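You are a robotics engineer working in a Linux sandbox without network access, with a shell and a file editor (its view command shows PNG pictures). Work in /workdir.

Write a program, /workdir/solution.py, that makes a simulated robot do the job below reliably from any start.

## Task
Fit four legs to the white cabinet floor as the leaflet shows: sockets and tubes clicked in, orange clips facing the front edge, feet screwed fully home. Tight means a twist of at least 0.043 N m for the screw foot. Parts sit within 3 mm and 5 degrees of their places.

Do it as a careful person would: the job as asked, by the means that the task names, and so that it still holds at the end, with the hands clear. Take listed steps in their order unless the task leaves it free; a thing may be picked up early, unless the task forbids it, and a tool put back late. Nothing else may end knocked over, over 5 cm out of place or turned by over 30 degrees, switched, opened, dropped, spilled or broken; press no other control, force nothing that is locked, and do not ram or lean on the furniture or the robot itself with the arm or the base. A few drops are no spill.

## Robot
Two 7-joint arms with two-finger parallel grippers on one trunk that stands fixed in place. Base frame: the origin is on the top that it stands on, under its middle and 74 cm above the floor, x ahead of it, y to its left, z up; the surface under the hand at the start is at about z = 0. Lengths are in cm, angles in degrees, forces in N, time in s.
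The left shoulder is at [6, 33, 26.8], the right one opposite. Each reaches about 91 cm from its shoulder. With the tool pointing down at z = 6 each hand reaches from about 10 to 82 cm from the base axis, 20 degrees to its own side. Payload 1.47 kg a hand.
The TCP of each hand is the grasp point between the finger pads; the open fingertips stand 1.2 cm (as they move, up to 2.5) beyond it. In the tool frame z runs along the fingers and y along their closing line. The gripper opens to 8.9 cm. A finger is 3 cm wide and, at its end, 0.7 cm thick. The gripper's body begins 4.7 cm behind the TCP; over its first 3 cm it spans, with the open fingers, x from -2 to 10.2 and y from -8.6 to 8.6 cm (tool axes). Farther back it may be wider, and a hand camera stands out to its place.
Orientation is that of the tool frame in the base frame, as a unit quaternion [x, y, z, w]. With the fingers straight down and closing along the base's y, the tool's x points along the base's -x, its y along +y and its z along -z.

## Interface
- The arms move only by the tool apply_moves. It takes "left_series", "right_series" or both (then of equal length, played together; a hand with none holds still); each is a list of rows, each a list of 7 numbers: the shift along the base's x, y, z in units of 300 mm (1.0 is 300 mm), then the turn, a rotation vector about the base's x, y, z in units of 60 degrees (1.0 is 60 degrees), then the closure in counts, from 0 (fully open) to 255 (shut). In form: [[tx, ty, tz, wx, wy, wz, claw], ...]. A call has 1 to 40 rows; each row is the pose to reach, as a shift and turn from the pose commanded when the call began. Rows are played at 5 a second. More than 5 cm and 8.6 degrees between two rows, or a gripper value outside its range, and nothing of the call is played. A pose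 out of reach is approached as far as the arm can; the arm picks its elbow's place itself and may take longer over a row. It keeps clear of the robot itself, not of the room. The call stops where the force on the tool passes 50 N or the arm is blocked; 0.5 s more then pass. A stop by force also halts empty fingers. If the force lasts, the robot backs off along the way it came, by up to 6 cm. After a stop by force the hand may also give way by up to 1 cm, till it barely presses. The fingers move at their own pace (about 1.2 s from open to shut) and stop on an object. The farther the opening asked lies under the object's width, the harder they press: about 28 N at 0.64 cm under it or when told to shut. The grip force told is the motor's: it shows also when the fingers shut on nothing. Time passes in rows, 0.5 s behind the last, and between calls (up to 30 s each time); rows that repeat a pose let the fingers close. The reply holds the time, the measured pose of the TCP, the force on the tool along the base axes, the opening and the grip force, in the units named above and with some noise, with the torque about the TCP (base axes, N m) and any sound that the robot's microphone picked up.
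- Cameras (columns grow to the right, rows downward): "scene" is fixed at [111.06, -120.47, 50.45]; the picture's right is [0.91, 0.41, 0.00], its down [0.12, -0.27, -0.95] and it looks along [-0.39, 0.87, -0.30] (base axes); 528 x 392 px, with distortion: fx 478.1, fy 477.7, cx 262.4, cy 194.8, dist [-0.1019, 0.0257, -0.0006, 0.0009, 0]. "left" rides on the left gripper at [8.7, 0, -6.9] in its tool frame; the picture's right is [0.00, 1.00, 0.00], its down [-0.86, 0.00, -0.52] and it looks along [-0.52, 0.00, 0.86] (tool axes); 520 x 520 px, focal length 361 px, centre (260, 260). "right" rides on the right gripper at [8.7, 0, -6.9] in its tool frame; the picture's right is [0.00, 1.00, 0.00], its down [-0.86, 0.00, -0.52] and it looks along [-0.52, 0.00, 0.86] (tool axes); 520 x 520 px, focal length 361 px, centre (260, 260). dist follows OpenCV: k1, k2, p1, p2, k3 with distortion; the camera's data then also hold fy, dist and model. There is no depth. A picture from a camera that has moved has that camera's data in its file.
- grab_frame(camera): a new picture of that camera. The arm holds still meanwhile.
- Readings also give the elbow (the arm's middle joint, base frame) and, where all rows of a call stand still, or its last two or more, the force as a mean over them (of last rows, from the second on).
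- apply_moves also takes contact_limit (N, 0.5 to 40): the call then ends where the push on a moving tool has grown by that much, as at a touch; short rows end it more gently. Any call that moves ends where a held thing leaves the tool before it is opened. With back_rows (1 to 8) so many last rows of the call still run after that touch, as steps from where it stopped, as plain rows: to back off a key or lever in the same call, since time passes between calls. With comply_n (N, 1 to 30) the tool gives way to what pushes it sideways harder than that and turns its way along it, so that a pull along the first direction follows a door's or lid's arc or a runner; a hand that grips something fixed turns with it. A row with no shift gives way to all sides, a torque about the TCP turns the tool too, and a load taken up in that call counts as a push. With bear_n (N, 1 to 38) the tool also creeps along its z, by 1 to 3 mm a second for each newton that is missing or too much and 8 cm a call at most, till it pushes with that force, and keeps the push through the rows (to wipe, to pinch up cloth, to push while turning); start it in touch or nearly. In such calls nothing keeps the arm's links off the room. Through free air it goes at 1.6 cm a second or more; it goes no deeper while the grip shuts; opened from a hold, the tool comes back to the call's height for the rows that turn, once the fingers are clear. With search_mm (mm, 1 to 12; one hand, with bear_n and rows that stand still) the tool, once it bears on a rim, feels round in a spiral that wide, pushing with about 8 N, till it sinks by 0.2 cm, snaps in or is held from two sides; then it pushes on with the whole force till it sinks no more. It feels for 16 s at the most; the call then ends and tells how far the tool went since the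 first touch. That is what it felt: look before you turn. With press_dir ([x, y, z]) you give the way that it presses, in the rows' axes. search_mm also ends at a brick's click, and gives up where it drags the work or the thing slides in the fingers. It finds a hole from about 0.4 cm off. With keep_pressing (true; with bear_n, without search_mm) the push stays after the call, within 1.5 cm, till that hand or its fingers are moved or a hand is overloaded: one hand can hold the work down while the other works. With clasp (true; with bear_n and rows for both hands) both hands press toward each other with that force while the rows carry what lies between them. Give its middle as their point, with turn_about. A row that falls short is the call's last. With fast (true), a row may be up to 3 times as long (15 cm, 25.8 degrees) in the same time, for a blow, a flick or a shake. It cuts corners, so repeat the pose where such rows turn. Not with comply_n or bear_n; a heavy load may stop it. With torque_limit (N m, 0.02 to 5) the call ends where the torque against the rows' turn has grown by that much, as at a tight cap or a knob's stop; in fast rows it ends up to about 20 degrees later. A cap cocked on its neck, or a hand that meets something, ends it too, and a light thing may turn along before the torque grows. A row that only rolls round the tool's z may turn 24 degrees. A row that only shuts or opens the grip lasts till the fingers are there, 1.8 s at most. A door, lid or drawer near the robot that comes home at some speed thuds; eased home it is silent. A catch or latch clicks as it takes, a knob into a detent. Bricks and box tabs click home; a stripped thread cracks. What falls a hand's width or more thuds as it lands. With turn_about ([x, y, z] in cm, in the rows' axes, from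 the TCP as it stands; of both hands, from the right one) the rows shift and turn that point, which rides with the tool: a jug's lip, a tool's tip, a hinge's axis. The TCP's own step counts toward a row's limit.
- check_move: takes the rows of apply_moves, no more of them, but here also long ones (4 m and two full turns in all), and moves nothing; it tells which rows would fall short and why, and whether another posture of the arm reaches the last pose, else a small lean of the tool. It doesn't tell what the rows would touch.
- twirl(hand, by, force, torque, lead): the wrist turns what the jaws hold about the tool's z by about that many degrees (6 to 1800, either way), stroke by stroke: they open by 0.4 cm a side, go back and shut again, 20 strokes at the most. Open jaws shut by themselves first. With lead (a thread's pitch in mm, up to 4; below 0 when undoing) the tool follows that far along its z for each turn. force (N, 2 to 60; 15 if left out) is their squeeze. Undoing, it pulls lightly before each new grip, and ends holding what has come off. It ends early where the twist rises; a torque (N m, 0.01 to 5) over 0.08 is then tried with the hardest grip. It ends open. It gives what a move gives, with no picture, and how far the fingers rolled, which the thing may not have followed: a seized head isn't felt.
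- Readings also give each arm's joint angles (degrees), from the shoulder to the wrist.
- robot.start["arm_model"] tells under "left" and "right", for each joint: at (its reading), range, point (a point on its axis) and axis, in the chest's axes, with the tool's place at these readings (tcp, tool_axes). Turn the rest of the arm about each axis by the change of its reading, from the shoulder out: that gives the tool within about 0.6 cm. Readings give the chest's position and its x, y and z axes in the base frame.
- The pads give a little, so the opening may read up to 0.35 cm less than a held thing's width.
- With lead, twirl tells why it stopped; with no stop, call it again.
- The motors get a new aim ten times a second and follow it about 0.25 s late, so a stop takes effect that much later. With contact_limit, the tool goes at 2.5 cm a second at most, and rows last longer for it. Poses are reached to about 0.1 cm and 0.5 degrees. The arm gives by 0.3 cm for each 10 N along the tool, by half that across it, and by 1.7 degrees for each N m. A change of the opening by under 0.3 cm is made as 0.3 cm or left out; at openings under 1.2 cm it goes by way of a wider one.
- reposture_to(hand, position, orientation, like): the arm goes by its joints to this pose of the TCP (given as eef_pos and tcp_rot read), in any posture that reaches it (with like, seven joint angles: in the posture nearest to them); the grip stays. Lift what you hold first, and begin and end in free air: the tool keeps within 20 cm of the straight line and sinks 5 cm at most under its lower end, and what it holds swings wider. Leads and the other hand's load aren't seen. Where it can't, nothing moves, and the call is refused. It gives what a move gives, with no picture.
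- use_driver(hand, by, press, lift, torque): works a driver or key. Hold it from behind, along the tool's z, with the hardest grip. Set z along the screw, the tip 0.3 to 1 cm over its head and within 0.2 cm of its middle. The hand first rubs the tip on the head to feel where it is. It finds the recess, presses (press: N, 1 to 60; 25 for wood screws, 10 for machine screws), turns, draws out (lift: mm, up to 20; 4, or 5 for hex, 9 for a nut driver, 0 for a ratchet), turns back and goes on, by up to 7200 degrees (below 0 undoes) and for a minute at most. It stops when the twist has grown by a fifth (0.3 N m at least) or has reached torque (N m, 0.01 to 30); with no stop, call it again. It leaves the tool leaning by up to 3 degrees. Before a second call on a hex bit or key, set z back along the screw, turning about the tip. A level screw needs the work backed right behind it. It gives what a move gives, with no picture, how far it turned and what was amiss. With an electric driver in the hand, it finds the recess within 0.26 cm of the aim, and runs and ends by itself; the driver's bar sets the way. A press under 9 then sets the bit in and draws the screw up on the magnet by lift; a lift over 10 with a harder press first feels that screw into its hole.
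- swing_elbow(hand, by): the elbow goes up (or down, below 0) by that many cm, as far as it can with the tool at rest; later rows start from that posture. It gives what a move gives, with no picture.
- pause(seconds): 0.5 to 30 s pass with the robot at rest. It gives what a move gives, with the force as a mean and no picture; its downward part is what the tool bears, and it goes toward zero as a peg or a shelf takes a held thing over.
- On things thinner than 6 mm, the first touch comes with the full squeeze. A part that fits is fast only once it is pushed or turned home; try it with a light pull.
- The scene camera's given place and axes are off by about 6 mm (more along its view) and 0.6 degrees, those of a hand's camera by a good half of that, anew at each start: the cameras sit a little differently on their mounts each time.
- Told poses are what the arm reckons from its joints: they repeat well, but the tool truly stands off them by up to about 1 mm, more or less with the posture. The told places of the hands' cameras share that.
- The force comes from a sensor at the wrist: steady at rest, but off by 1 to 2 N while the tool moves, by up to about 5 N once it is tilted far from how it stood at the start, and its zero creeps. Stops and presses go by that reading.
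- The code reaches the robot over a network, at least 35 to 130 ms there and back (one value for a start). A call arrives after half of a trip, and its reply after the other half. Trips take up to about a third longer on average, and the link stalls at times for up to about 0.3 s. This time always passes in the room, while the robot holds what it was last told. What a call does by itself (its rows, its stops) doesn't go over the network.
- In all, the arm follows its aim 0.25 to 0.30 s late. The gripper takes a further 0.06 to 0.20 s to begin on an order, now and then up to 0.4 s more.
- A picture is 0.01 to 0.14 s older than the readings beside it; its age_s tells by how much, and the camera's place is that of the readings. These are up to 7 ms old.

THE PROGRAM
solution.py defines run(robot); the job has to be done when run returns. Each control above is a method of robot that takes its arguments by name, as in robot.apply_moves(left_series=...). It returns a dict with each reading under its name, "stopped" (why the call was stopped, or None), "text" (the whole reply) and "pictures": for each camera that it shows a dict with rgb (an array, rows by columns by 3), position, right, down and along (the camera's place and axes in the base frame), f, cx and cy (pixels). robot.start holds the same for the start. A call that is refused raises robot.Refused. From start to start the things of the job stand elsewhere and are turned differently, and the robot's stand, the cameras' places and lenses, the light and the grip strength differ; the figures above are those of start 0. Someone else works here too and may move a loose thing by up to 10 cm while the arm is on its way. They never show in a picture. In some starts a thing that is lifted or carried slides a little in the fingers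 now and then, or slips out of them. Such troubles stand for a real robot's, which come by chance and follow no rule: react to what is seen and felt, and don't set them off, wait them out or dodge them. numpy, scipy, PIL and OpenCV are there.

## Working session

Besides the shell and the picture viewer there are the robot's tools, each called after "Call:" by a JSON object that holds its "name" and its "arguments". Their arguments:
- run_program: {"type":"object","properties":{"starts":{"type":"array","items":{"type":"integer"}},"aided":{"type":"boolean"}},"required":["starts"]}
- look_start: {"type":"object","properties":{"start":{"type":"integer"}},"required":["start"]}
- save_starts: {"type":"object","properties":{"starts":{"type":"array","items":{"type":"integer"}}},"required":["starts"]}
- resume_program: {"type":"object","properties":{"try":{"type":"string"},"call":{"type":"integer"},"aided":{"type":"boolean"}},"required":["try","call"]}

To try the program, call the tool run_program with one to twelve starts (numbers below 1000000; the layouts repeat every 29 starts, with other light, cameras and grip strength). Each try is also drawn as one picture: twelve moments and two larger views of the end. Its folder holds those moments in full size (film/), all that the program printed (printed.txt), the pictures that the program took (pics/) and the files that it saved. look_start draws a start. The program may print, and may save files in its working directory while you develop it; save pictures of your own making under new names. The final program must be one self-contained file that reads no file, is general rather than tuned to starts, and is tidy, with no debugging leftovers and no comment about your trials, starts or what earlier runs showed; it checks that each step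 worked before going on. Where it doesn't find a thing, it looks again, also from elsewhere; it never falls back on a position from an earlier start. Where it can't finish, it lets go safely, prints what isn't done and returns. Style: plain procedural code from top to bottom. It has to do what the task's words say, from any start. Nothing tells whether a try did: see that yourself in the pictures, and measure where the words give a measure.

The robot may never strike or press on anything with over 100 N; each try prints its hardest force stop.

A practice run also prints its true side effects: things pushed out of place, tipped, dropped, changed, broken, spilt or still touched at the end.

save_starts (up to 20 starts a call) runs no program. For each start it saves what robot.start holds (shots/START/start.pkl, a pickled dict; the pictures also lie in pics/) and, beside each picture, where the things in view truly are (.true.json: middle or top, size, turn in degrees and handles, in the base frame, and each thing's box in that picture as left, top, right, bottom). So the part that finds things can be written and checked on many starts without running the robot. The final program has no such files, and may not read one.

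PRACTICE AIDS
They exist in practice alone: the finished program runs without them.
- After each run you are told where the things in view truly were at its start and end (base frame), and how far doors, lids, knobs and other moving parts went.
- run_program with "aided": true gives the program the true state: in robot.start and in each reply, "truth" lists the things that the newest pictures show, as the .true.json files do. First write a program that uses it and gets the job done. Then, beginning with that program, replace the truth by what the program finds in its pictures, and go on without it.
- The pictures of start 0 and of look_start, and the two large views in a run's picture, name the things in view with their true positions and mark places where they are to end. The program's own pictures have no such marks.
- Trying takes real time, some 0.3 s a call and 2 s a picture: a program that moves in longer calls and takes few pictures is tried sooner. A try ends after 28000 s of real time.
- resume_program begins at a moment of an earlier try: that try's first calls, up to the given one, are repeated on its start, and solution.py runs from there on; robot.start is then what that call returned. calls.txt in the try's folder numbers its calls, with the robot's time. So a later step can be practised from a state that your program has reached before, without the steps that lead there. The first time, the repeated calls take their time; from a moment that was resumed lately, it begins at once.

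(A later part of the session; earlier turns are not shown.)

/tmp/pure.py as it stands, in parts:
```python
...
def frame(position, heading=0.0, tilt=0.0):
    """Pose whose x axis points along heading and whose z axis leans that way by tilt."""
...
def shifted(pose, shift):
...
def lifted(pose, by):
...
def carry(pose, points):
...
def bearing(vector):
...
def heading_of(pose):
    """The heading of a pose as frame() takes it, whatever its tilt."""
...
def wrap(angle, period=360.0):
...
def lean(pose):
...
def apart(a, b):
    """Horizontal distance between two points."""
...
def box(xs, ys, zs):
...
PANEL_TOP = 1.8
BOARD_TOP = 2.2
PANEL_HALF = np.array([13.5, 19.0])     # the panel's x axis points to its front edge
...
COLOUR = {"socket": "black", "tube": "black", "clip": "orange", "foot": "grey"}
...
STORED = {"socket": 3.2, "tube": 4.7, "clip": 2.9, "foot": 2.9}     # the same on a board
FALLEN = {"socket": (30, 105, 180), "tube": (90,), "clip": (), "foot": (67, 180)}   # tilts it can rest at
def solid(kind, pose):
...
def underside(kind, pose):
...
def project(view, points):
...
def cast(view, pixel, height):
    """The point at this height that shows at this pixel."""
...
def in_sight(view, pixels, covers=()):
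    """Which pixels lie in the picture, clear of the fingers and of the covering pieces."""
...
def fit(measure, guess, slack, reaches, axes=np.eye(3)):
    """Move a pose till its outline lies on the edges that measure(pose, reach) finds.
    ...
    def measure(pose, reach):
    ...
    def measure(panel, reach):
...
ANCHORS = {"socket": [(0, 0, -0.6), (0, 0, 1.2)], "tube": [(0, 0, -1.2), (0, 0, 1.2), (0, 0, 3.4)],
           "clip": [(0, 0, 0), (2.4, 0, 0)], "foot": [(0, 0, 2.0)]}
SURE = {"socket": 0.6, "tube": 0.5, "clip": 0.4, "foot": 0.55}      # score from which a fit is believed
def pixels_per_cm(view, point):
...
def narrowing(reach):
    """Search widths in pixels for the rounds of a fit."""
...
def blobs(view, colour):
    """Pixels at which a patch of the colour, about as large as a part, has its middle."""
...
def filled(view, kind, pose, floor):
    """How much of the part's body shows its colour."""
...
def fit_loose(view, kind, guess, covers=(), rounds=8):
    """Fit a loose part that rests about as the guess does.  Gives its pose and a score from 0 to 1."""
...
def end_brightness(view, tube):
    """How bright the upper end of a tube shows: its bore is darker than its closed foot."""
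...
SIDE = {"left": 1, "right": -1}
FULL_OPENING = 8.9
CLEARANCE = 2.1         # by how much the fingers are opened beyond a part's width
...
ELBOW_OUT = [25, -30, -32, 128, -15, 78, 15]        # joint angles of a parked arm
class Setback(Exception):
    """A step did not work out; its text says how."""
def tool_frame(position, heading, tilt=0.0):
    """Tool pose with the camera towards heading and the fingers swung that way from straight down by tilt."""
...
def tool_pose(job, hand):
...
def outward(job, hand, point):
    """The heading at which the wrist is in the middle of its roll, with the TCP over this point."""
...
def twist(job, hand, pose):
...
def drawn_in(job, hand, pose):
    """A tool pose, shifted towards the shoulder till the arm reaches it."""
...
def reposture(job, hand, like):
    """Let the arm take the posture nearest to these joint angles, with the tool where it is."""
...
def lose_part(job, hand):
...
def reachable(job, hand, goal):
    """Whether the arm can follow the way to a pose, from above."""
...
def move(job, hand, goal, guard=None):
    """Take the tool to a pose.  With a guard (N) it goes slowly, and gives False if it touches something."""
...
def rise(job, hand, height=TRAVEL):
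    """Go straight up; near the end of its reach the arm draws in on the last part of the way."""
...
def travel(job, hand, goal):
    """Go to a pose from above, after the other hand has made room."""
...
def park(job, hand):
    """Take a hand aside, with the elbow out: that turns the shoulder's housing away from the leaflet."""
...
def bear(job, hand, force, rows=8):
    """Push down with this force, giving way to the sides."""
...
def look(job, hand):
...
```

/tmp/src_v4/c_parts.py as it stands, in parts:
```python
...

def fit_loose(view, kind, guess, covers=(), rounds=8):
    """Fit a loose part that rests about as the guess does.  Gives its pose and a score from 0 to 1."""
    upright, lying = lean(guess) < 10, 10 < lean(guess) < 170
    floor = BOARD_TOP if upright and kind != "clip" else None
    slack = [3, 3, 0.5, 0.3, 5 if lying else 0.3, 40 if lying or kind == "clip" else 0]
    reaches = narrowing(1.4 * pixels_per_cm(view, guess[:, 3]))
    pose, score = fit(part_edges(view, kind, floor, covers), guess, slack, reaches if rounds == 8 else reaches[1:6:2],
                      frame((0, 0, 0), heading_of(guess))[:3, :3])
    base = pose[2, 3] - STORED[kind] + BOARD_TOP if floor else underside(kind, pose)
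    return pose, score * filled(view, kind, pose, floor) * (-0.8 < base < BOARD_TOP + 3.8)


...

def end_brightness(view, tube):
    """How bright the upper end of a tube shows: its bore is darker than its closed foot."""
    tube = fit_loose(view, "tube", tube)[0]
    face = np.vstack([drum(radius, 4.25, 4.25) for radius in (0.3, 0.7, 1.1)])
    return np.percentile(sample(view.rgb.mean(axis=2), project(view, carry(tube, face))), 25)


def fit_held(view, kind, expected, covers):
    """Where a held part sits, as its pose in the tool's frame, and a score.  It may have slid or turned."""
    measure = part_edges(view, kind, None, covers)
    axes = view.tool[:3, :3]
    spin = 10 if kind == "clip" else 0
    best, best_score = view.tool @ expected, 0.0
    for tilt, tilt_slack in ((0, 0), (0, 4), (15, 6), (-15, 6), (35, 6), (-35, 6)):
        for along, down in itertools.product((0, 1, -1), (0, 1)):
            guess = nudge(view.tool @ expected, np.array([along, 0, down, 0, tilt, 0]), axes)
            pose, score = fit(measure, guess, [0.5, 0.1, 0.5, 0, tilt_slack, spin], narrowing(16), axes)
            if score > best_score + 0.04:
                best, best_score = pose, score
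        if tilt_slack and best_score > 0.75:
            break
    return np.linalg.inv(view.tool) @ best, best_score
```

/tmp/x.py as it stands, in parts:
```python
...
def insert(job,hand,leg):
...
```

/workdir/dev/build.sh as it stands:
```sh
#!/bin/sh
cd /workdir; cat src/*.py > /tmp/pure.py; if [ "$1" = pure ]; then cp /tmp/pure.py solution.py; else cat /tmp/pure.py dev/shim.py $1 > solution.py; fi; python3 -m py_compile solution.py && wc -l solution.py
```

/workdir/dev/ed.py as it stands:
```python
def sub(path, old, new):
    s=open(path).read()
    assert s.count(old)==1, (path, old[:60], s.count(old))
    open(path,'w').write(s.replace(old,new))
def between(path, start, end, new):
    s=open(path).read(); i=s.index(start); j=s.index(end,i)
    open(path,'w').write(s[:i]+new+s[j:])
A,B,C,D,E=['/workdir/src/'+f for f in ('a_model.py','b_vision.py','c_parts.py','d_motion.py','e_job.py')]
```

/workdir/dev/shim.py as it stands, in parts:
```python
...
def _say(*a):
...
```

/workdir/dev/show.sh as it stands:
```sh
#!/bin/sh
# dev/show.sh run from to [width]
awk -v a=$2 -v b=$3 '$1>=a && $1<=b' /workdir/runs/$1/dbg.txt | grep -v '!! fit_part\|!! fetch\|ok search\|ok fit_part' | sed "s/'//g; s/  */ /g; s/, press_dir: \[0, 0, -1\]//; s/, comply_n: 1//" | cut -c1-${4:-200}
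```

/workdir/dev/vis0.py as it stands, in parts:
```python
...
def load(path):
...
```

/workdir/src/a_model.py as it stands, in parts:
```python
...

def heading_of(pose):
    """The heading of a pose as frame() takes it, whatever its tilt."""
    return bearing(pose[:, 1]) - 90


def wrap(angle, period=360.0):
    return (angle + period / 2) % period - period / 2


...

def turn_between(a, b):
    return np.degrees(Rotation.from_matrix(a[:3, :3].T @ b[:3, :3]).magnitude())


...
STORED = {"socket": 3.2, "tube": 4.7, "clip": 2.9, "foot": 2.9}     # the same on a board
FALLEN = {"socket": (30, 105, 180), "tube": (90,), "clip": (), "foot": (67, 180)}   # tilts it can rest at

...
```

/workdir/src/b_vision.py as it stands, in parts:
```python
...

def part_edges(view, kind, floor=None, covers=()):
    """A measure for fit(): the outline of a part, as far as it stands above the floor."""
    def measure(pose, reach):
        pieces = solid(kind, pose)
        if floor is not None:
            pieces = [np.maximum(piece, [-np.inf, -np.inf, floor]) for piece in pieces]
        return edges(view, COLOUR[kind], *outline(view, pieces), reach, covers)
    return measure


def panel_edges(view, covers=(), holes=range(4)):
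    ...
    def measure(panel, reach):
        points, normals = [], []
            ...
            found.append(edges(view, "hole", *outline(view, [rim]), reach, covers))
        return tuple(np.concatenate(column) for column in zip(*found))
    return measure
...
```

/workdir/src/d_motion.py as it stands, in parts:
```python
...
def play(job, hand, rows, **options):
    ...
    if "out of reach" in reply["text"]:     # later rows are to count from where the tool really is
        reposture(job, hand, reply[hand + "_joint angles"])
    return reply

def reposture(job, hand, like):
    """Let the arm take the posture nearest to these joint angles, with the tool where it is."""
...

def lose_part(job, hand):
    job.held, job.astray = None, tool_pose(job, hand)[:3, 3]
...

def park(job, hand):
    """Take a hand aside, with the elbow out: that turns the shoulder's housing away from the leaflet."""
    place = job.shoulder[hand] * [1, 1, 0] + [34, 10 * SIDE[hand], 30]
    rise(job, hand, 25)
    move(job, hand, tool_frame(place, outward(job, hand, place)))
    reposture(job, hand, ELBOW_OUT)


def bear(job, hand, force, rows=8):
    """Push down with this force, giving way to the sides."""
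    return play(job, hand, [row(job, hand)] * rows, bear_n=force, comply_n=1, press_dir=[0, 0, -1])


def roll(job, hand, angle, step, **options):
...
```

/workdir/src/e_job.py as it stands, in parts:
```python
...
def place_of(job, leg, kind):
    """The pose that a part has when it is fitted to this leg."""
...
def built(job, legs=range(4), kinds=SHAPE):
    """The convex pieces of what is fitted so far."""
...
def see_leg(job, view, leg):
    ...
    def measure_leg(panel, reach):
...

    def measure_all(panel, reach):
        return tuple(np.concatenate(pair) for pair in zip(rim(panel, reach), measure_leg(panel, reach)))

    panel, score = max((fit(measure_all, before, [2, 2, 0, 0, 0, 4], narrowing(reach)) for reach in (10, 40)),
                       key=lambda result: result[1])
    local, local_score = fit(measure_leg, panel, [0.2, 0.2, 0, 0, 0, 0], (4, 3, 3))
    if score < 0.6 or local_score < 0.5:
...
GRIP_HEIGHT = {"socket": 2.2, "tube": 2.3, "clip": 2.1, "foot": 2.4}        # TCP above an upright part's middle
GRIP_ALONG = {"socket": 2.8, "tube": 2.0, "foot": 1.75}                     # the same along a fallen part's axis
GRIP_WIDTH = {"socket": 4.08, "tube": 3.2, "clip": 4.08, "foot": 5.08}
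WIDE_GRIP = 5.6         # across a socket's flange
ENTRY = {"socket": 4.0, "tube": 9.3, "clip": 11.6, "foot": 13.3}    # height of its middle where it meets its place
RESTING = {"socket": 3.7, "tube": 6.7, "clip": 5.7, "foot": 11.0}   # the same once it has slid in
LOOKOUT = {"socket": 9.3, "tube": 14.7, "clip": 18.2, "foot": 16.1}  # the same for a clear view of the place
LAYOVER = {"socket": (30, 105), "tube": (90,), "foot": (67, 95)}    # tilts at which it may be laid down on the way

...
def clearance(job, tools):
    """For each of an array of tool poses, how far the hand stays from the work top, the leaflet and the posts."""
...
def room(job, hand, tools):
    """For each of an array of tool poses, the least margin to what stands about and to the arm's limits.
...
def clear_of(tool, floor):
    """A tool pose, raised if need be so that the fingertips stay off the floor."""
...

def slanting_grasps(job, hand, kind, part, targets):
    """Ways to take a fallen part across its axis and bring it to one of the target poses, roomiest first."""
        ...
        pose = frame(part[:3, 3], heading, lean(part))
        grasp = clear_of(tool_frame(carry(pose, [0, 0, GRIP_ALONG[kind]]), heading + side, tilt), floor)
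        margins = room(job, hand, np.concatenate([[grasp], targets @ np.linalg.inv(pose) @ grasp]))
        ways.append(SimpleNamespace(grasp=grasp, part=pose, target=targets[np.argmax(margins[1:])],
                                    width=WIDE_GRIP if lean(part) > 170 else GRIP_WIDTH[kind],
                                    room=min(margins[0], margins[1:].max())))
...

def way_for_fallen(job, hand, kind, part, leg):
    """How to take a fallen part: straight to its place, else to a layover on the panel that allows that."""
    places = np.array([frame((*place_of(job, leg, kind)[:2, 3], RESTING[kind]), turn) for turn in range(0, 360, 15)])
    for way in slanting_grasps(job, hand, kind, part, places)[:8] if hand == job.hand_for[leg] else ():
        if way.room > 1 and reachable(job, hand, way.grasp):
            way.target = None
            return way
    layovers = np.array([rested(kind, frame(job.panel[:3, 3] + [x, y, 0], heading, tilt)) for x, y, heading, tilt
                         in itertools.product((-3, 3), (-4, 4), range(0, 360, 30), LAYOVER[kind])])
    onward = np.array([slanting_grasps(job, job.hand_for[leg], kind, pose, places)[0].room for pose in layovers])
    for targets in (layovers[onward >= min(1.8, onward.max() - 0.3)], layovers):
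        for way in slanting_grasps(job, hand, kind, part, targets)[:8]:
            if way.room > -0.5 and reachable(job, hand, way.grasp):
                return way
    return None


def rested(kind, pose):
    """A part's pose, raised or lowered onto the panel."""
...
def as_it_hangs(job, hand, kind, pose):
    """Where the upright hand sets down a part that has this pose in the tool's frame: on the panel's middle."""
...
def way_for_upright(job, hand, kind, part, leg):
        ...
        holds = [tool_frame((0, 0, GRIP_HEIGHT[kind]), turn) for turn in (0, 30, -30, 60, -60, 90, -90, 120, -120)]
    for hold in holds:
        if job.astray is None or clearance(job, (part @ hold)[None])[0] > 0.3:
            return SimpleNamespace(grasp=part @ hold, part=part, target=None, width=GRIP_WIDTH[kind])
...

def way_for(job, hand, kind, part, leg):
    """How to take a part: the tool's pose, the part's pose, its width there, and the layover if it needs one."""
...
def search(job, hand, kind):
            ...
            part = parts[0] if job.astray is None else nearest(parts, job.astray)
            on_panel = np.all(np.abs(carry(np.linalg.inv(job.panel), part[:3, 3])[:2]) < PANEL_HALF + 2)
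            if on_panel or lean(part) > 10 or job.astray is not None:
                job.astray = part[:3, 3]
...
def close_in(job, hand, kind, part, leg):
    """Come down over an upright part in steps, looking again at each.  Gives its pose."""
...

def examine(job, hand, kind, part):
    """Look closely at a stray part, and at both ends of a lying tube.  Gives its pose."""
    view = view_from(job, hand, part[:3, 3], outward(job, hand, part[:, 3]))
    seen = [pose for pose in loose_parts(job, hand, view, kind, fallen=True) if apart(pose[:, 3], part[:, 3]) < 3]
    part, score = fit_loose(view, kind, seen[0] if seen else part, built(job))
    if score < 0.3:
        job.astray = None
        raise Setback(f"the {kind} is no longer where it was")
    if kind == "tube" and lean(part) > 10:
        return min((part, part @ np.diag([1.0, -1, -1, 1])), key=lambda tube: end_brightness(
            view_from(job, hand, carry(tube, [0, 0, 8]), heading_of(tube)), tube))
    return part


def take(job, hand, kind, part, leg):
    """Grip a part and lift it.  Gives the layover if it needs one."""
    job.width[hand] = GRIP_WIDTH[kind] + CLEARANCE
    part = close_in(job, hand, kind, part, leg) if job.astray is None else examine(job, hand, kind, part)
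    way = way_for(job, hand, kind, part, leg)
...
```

```bash
cd /workdir; dev/show.sh 029_start49 700 810 330 | grep -v "bear_n\|load\|found socket\|found tube\|found clip\|seated\|retake" | tail -32; python3 - <<'EOF'
import pickle
for r in (43,47,50):
    L=pickle.load(open(f'/workdir/runs/029_start{r}/log.pkl','rb'))
    for e in L[::-1]:
        c=[t for t in e['truth'] if 'clip' in t['name'] and t.get('tilt',0)>5]
        if c: print(r,e['n'],c); break
EOF
```

```text
 708 1071.0 found foot z9 [([ 44.65 -47.81 2.88], 0, 0, 0.94, [ 0.05 0.09 -0.02], 0)]
 711 1077.0 ok take [right, foot, 3]
 718 1092.1 ok put_down [right]
 722 1097.4 found foot z36 [([34.72 -7.91 3.65], 69, -53, 0.6, [0.62 0.19 1.75], 67)]
 722 1097.4 found foot z36 []
 725 1102.2 leg 3 [45.17 8.85] local [-0.01 0.01] err [0.07 0.05] panel err [0.06 0.01] 0.1 [53.4, -5.3, 0.9] 89.0
 729 1106.5 found foot z18 [([34.19 -8.09 2.02], 67, -51, 0.67, [0.09 0.01 0.12], 67)]
 729 1106.5 examined [34.19 -8.07 1.94] -51 67 err [0.09 0.03 0.04] 67
 729 1106.5 way None
 730 1106.5 way_out left 0 H-1 t0 [34.79 -8.62 3.21] width 5.9
 736 1122.3 ok take [left, foot, 3]
 740 1127.3 . l 2 {contact_limit: 10} [50.79, -5.41, 8.54] F [0.8, 1.4, 3.1] M [-0.04, 0.15, 0.01] o 5.83 q7 0.9 stopped in row 2 (left hand): the force on the tool changed by as much as was asked; the commanded pose now lies on the rows line, as far along as the tool got 
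 740 1128.6 !! put_down the left arm fell short of its aim
 748 1142.9 . l 4 {contact_limit: 5} [50.59, -5.37, 7.91] F [0.9, 0.6, 0.6] M [-0.11, 0.16, 0.01] o 5.81 q7 -4.4 stopped in row 2 (left hand): the force on the tool changed by as much as was asked; the commanded pose now lies on the rows line, as far along as the tool got 
 752 1152.2 ok put_down [left]
 758 1158.8 found foot z36 [([50.66 -6.38 3.13], 65, -54, 0.88, [ 0.16 0.12 -0.57], 66)]
 758 1158.8 found foot z36 []
 761 1164.0 leg 3 [45.19 8.84] local [-0.02 0.01] err [0.09 0.04] panel err [0.1 0.01] 0.1 [53.4, -5.3, 0.9] 89.0
 765 1168.4 found foot z17 []
 765 1168.4 examined [50.12 -6.01 2.75] -54 70 err [-0.38 0.49 -0.95] 66
 766 1168.4 way left H-54 t-10 [51.09 -7.34 3.75] room 2.1 direct
 772 1182.5 ok take [left, foot, 3]
 780 1182.5 rolls [-75, 90, -90] slant 61
 784 1189.0 held foot [-1.12 0.03 1.26] score 0.81 lean 14.4 err [0.08 0.04 0.34] true tilt 4 
 788 1189.0 unreachable H88 t46 [45.17 8.7 12.67]
 792 1189.0 rolls [90, 105, 75] slant 46
 795 1195.4 . l 5 {} [43.7, 4.2, 25.06] F [-1.8, 1.7, 1.7] M [-0.4, -0.06, -0.25] o 5.13 q7 -76.3 [left hand out of reach, approached as far as the arm can: row 5 (row 5: joint 5, 6 at its end (1 is at the shoulder); short by 0.6 cm and 7.0 degrees)]
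 798 1199.0 . l 1 {contact_limit: 10} [43.63, 4.26, 25.05] F [-1.6, 1.7, 1.7] M [-0.4, -0.05, -0.24] o 5.13 q7 -76.0 [left hand out of reach, approached as far as the arm can: row 1 (row 1: joint 5, 6 at its end (1 is at the shoulder); short by 0.7 cm and 7.0 degrees)]
 800 1200.7 . l 20 {} [43.56, 4.33, 24.95] F [-2.0, 1.4, 1.6] M [-0.36, -0.09, -0.25] o 5.13 q7 -75.6 [left hand out of reach, approached as far as the arm can: row 1 (row 1: joint 5, 6 at its end (1 is at the shoulder); short by 0.2 cm and 8.0 degrees)]
 801 1202.3 !! insert a move was refused: row 1 steps farther than a row can; nothing moved
 803 1205.6 . l 15 {} [49.24, 0.15, 22.03] F [0.2, 0.9, 0.6] M [-0.15, 0.06, 0.0] o 5.13 q7 -168.1 [left hand out of reach, approached as far as the arm can: row 14 (row 14: joint 6 at its end (1 is at the shoulder); short by 2.3 cm and 3.0 degrees)]
 804 1210.4 !! put_down the left arm fell short of its aim
43 493 [{'name': 'toe kick clip', 'centre': [48.1, -8.0, 4.6], 'size': [4.1, 5.6, 1.4], 'yaw': 122.0, 'tilt': 90, 'foot_top_z': [1.8, 7.4]}]
47 602 [{'name': 'toe kick clip', 'centre': [64.4, -23.8, 4.6], 'size': [4.1, 5.6, 1.4], 'yaw': 82.0, 'tilt': 90, 'foot_top_z': [1.8, 7.4]}]
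50 491 [{'name': 'toe kick clip', 'centre': [64.6, -32.5, 2.5], 'size': [4.1, 5.6, 1.4], 'yaw': 109.0, 'tilt': 90, 'foot_top_z': [-0.8, 5.7]}]
```

```bash
cd /workdir; cat > /tmp/e.py <<'EOF'
exec(open('/workdir/dev/ed.py').read())
# ---- model
between(A,'def heading_of(pose):','def wrap(','''def heading_of(pose):
    """The heading of a pose as frame() takes it: where a lying part's axis points, else its x axis."""
    return bearing(pose[:, 2]) if lying(pose) else bearing(pose[:, 1]) - 90


''')
sub(A,'def turn_between(','''def lying(pose):
    return 10 < lean(pose) < 170


def turn_between(''')
sub(A,'"clip": (), "foot": (67, 180)}   # tilts it can rest at','"clip": (90,), "foot": (67, 180)}    # tilts it can rest at')
# ---- vision
sub(B,'def part_edges(view,','''def together(measures):
    """A measure for fit() that is made of several."""
    return lambda pose, reach: tuple(map(np.concatenate, zip(*(measure(pose, reach) for measure in measures))))


def part_edges(view,''')
sub(B,"return tuple(np.concatenate(column) for column in zip(*found))","return tuple(map(np.concatenate, zip(*found)))")
between(C,'def fit_loose(','def end_brightness(','''def fit_loose(views, kind, guess, covers=(), rough=False):
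    """Fit a loose part that rests about as the guess does.  Gives its pose and a score from 0 to 1."""
    floor = BOARD_TOP if lean(guess) < 10 and kind != "clip" else None
    slack = [3, 3, 0.5, 0.3, 0.3, 40 * (kind == "clip")]
    if lying(guess):
        slack[3:] = 30 if kind == "clip" else 0.3, 5, 40
    reaches = narrowing(1.4 * pixels_per_cm(views[0], guess[:, 3]))
    pose, score = fit(together([part_edges(view, kind, floor, covers) for view in views]), guess, slack,
                      reaches[1:6:2] if rough else reaches, frame((0, 0, 0), heading_of(guess))[:3, :3])
    score *= max(filled(view, kind, pose, floor) for view in views)
    return pose, score * (-0.9 < underside(kind, pose) < BOARD_TOP + 3.8)


def guesses(view, kind, pixel, tilt):
    """Poses at this tilt in which a part on the table, the panel or a board would cover the pixel."""
    headings = range(0, 360, 45) if kind == "clip" or 0 < tilt < 180 else (0,)
    for heading, spin in itertools.product(headings, (0, 90) if kind == "clip" and tilt else (0,)):
        turned = frame((0, 0, 0), heading, tilt) @ frame((0, 0, 0), spin)
        rest = -underside(kind, turned)
        heights = (rest, rest + 2.0) if tilt or kind == "clip" else (STORED[kind], rest + PANEL_TOP)
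        for anchor, height in itertools.product(ANCHORS[kind], heights):
            guess = lifted(turned, height)
            anchor = carry(guess, anchor)
            yield shifted(guess, cast(view, pixel, anchor[2]) - anchor)


def fits_at(views, kind, pixel, tilts, covers):
    """The best fits, as (pose, score), of a part at each of these tilts that covers a pixel of the first view."""
    for tilt in tilts:
        rough = [fit_loose(views, kind, guess, covers, rough=True) for guess in guesses(views[0], kind, pixel, tilt)]
        for pose, score in sorted(rough, key=lambda result: -result[1])[:3]:
            yield fit_loose(views, kind, pose, covers) if score > 0.15 else (pose, 0.0)


def find_parts(view, kind, covers=(), fallen=False):
    """The loose parts of a kind that the view shows upright, or also fallen, as (pose, score), best first."""
    found = []
    for pixel in blobs(view, COLOUR[kind])[:14]:
        if 25 < cast(view, pixel, BOARD_TOP)[0] < 85 and in_sight(view, pixel[None], covers)[0]:
            found += fits_at([view], kind, pixel, (0, *FALLEN[kind]) if fallen else (0,), covers)
    distinct = []
    for pose, score in sorted(found, key=lambda result: -result[1]):
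        if score > SURE[kind] and all(apart(pose[:, 3], other[:, 3]) > 3.5 for other, _ in distinct):
            distinct.append((pose, score))
    return distinct


''')
sub(C,'tube = fit_loose(view, "tube", tube)[0]','tube = fit_loose([view], "tube", tube)[0]')
sub(C,"if score > best_score + 0.04:","if score > best_score + (0.12 if tilt and not best_tilt else 0.04):")
sub(C,"best, best_score = pose, score\n        if tilt_slack","best, best_score, best_tilt = pose, score, tilt\n        if tilt_slack")
sub(C,"best, best_score = view.tool @ expected, 0.0","best, best_score, best_tilt = view.tool @ expected, 0.0, 0")
# ---- motion
between(D,'def reposture(','def lose_part(','''def reposture(job, hand, pose, like):
    """Let the arm go to a tool pose by its joints, in the posture nearest to these joint angles."""
    with contextlib.suppress(job.robot.Refused):
        job.reading.update(job.robot.reposture_to(hand=hand, position=pose[:3, 3].tolist(), like=like,
                                                  orientation=Rotation.from_matrix(pose[:3, :3]).as_quat().tolist()))


''')
sub(D,'reposture(job, hand, reply[hand + "_joint angles"])','reposture(job, hand, tool_pose(job, hand), reply[hand + "_joint angles"])')
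between(D,'def park(','def bear(','''def park(job, hand):
    """Take a hand aside, with the elbow out: that turns the shoulder's housing away from the leaflet."""
    place = job.shoulder[hand] * [1, 1, 0] + [34, 10 * SIDE[hand], 30]
    goal = tool_frame(place, outward(job, hand, place))
    rise(job, hand, 25)
    with contextlib.suppress(Setback):      # a wrist at the end of its travel comes free by way of the joints
        move(job, hand, goal)
    reposture(job, hand, goal, ELBOW_OUT)
    if np.linalg.norm(tool_pose(job, hand)[:3, 3] - place) > 2:
        raise Setback(f"the {hand} arm does not get clear")


''')
# ---- job
sub(E,'''    def measure_all(panel, reach):
        return tuple(np.concatenate(pair) for pair in zip(rim(panel, reach), measure_leg(panel, reach)))

    panel, score = max((fit(measure_all, before, [2, 2, 0, 0, 0, 4], narrowing(reach)) for reach in (10, 40)),
                       key=lambda result: result[1])
''','''    panel, score = max((fit(together([rim, measure_leg]), before, [2, 2, 0, 0, 0, 4], narrowing(reach))
                        for reach in (10, 40)), key=lambda result: result[1])
''')
sub(E,'''GRIP_ALONG = {"socket": 2.8, "tube": 2.0, "foot": 1.75}                     # the same along a fallen part's axis
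''','''GRIP_POINT = {"socket": (0, 0, 2.8), "tube": (0, 0, 2.0), "clip": (-1.5, 0, 0), "foot": (0, 0, 1.75)}   # if fallen
''')
sub(E,"carry(pose, [0, 0, GRIP_ALONG[kind]])","carry(pose, GRIP_POINT[kind])")
sub(E,"WIDE_GRIP = 5.6         # across a socket's flange","WIDE_GRIP = 5.6         # across a socket's flange, or along a clip")
sub(E,'''LAYOVER = {"socket": (30, 105), "tube": (90,), "foot": (67, 95)}    # tilts at which it may be laid down on the way''',
'''LAYOVER = {"socket": (30, 105), "tube": (90,), "clip": (35,), "foot": (67, 95)}     # tilts to lay it down at''')
sub(E,"width=WIDE_GRIP if lean(part) > 170 else GRIP_WIDTH[kind],",'width=WIDE_GRIP if lean(part) > 170 or kind == "clip" else GRIP_WIDTH[kind],')
sub(E,'''def slanting_grasps(''','''def beyond_panel(job, points):
    """How far points lie outside the panel along each of its two axes."""
    return np.abs(carry(np.linalg.inv(job.panel), points)[..., :2]) - PANEL_HALF


def feasible(job, hand, way):
    """Whether the arm reaches a grasp, and the open fingers miss the panel's edge on their way down."""
    tips = carry(way.grasp, box((-1.5, 0, 1.5), np.array([-1, 1]) * (way.width / 2 + 1.7), (2.0,)))
    blocked = (beyond_panel(job, tips).max(axis=1) < 0) & (tips[:, 2] < PANEL_TOP - 0.3)
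    return not blocked.any() and reachable(job, hand, way.grasp)


def slanting_grasps(''')
between(E,'def way_for_fallen(','def rested(','''def way_for_fallen(job, hand, kind, part, leg):
    """How to take a fallen part: straight to its place, else to a layover on the panel that allows that."""
    layovers = np.array([rested(kind, frame(job.panel[:3, 3] + [x, y, 0], heading, tilt)) for x, y, heading, tilt
                         in itertools.product((-3, 3), (-4, 4), range(0, 360, 30), LAYOVER[kind])])
    choices = [layovers]
    if kind != "clip":      # a clip that stands on edge falls flat at its layover
        places = np.array([frame((*place_of(job, leg, kind)[:2, 3], RESTING[kind]), turn) for turn in range(0, 360, 15)])
        for way in slanting_grasps(job, hand, kind, part, places)[:8] if hand == job.hand_for[leg] else ():
            if way.room > 1 and feasible(job, hand, way):
                way.target = None
                return way
        onward = np.array([slanting_grasps(job, job.hand_for[leg], kind, pose, places)[0].room for pose in layovers])
        choices.insert(0, layovers[onward >= min(1.8, onward.max() - 0.3)])
    return next((way for targets in choices for way in slanting_grasps(job, hand, kind, part, targets)[:8]
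                 if way.room > -0.5 and feasible(job, hand, way)), None)


''')
between(E,'''    for hold in holds:
        if job.astray is None''','def way_for(job','''    ways = (SimpleNamespace(grasp=part @ hold, part=part, target=None, width=GRIP_WIDTH[kind]) for hold in holds)
    return next((way for way in ways if job.astray is None
                 or (clearance(job, way.grasp[None])[0] > 0.3 and feasible(job, hand, way))), None)


def way_out(job, hand, kind, part, misses):
    """How to lift a part out of a tight spot as it lies: first with the fingers along the panel's nearest edge."""
    ways = []
    for turn in (0, 30, -30, 90, 60, -60):
        heading = heading_of(job.panel) + 90 * np.argmax(beyond_panel(job, part[:3, 3])) + turn
        axes = frame((0, 0, 0), heading)
        points = carry(axes.T, np.vstack(solid(kind, part)))
        low, high = points.min(axis=0), points.max(axis=0)
        middle = carry(axes, [*(low + high)[:2] / 2, high[2] - 2])
        grasps = np.array([clear_of(tool_frame(middle, heading + side), max(0.0, low[2])) for side in (0, 180)])
        for grasp in grasps[np.argsort(-room(job, hand, grasps))]:
            way = SimpleNamespace(grasp=grasp, part=part, width=high[1] - low[1],
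                                  target=as_it_hangs(job, hand, kind, np.linalg.inv(grasp) @ part))
            if (way.width < FULL_OPENING - 0.2 and clearance(job, grasp[None])[0] > -0.5
                    and abs(twist(job, hand, grasp)) < 160 and feasible(job, hand, way)):
                ways.append(way)
                break
    if not ways:
        raise Setback(f"the {kind} lies where it cannot be taken")
    return ways[misses % len(ways)]


''')
sub(E,'''            on_panel = np.all(np.abs(carry(np.linalg.inv(job.panel), part[:3, 3])[:2]) < PANEL_HALF + 2)
            if on_panel or lean''','''            if beyond_panel(job, part[:3, 3]).max() < 2 or lean''')
between(E,'def examine(','''    if kind == "tube" and lean(part) > 10:''','''def examine(job, hand, kind, part):
    """Look at a stray part from two sides, and at both ends of a lying tube.  Gives its pose."""
    middle, views = carry(part, np.mean(ANCHORS[kind], axis=0)), []
    for heading in outward(job, hand, middle) + np.array([75, -75]):
        place = carry(frame((*middle[:2], 22), heading), [6, 0, 0])     # the hand's shadow is to fall beside it
        travel(job, hand, drawn_in(job, hand, tool_frame(place, heading)))
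        views.append(look(job, hand))
    part, score = max(fits_at(views, kind, project(views[0], middle), (0, *FALLEN[kind]), built(job)),
                      key=lambda result: result[1])
    if score < 0.35:
        job.astray = None
        raise Setback(f"the {kind} is no longer where it was")
''')
sub(E,'''    job.width[hand] = GRIP_WIDTH[kind] + CLEARANCE
    part = close_in(job, hand, kind, part, leg) if''','''    job.width[hand] = GRIP_WIDTH[kind] + CLEARANCE if job.astray is None else FULL_OPENING
    part = close_in(job, hand, kind, part, leg) if''')
s=open('/workdir/dev/shim.py').read()
s+='''
_fits_at=fits_at
def fits_at(views,kind,*a):
    R=list(_fits_at(views,kind,*a))
    if len(views)>1: _say('  stereo',[(round(lean(p)),round(heading_of(p)),round(p[2,3],1),round(float(s),2)) for p,s in sorted(R,key=lambda r:-r[1])[:7]])
    return R
'''
open('/workdir/dev/shim.py','w').write(s)
EOF
python3 /tmp/e.py; dev/build.sh /tmp/x.py; python3 dev/pic.py 029_start43:493:clip 029_start47:260:clip 029_start50:300:clip 2>&1 | cut -c1-400
```

```text
1531 solution.py
029_start43:493:clip [] [(array([47.46, -8.4 ,  4.6 ]), 90), (array([39.97,  4.65,  5.7 ]), 0)]
029_start47:260:clip [(array([ 64.6 , -23.06,   3.71]), 91, np.float64(0.93))] [(array([ 63.76, -23.08,   4.6 ]), 90), (array([68.86, 28.54,  2.9 ]), 0)]
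029_start50:300:clip [(array([ 64.59, -31.89,   3.52]), 94, np.float64(0.7)), (array([ 37.76, -17.31,   1.88]), 79, np.float64(0.43)), (array([ 49.07, -21.45,   3.6 ]), 88, np.float64(0.36))] [(array([ 63.89, -32.74,   2.5 ]), 90), (array([ 57.15, -20.79,  18.3 ]), 0)]
```

```bash
cd /workdir; cat > /tmp/e.py <<'EOF'
exec(open('/workdir/dev/ed.py').read())
sub(C,'(0, 90) if kind == "clip" and tilt','(0, 90, 180) if kind == "clip" and tilt')
EOF
python3 /tmp/e.py; grep -n "DROP\|found clip" runs/029_start43/dbg.txt | sed -n 4,12p | cut -c1-100; time python3 dev/pic.py 029_start43:311:clip 029_start47:260:clip 029_start50:258:clip 2>&1 | cut -c1-400
```

```text
121: 244  402.2 DROP clip [46.66 -8.73 21.  ]
126: 254  418.5   found clip z36 []
127: 256  421.5   found clip z36 []
128: 258  423.9   found clip z36 []
129: 260  427.2   found clip z36 []
130: 262  429.1   found clip z36 []
132: 266  436.0   found clip z36 []
133: 268  439.0   found clip z36 [('[65.85 23.27  2.26]', 0, -101, 0.92, '[ 0.24  0.13 -0.64]', 0)]
136: 268  439.0   found clip z36 [('[65.85 23.27  2.26]', 0, -101, 0.92, '[ 0.24  0.13 -0.64]', 0)]
029_start43:311:clip [(array([48.63, -9.42,  3.84]), 91, np.float64(0.86)), (array([39.68,  7.25,  5.78]), 99, np.float64(0.46))] [(array([47.46, -8.4 ,  4.6 ]), 90), (array([39.97,  4.65,  5.7 ]), 0)]
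029_start47:260:clip [(array([ 64.6 , -23.06,   3.71]), 91, np.float64(0.93))] [(array([ 63.76, -23.08,   4.6 ]), 90), (array([68.86, 28.54,  2.9 ]), 0)]
029_start50:258:clip [] [(array([ 63.89, -32.74,   2.5 ]), 90), (array([64.43, 30.53,  2.9 ]), 0)]
real	0m2.678s
user	0m2.689s
sys	0m0.188s
```

View /workdir/pics/m1.png

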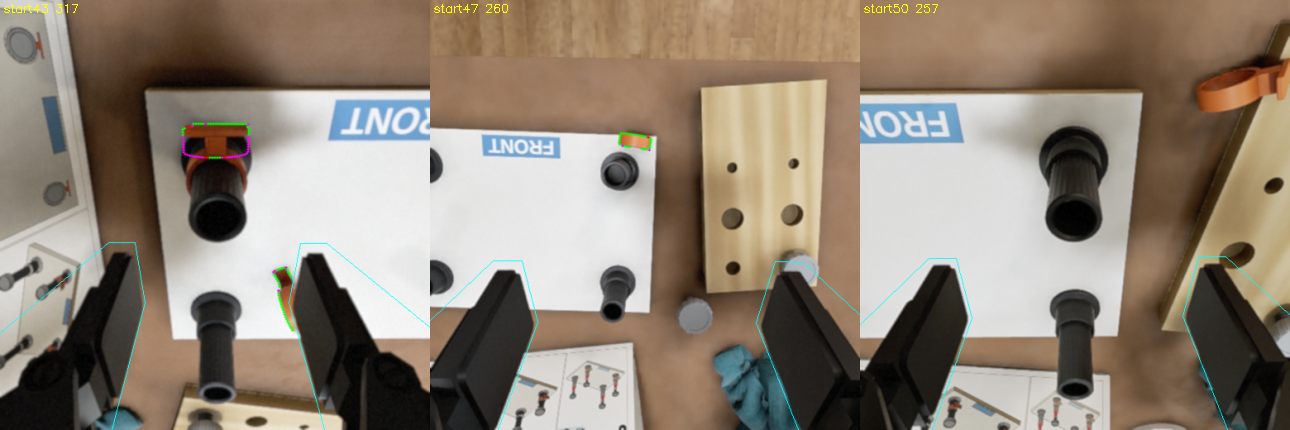

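```bash
cd /workdir; (echo "SEED=0; DROPS={'foot':(1,3,5,7),'clip':(1,3)}"; cat dev/drop.py) > /tmp/x.py; dev/build.sh /tmp/x.py
```

```text
1531 solution.py
```

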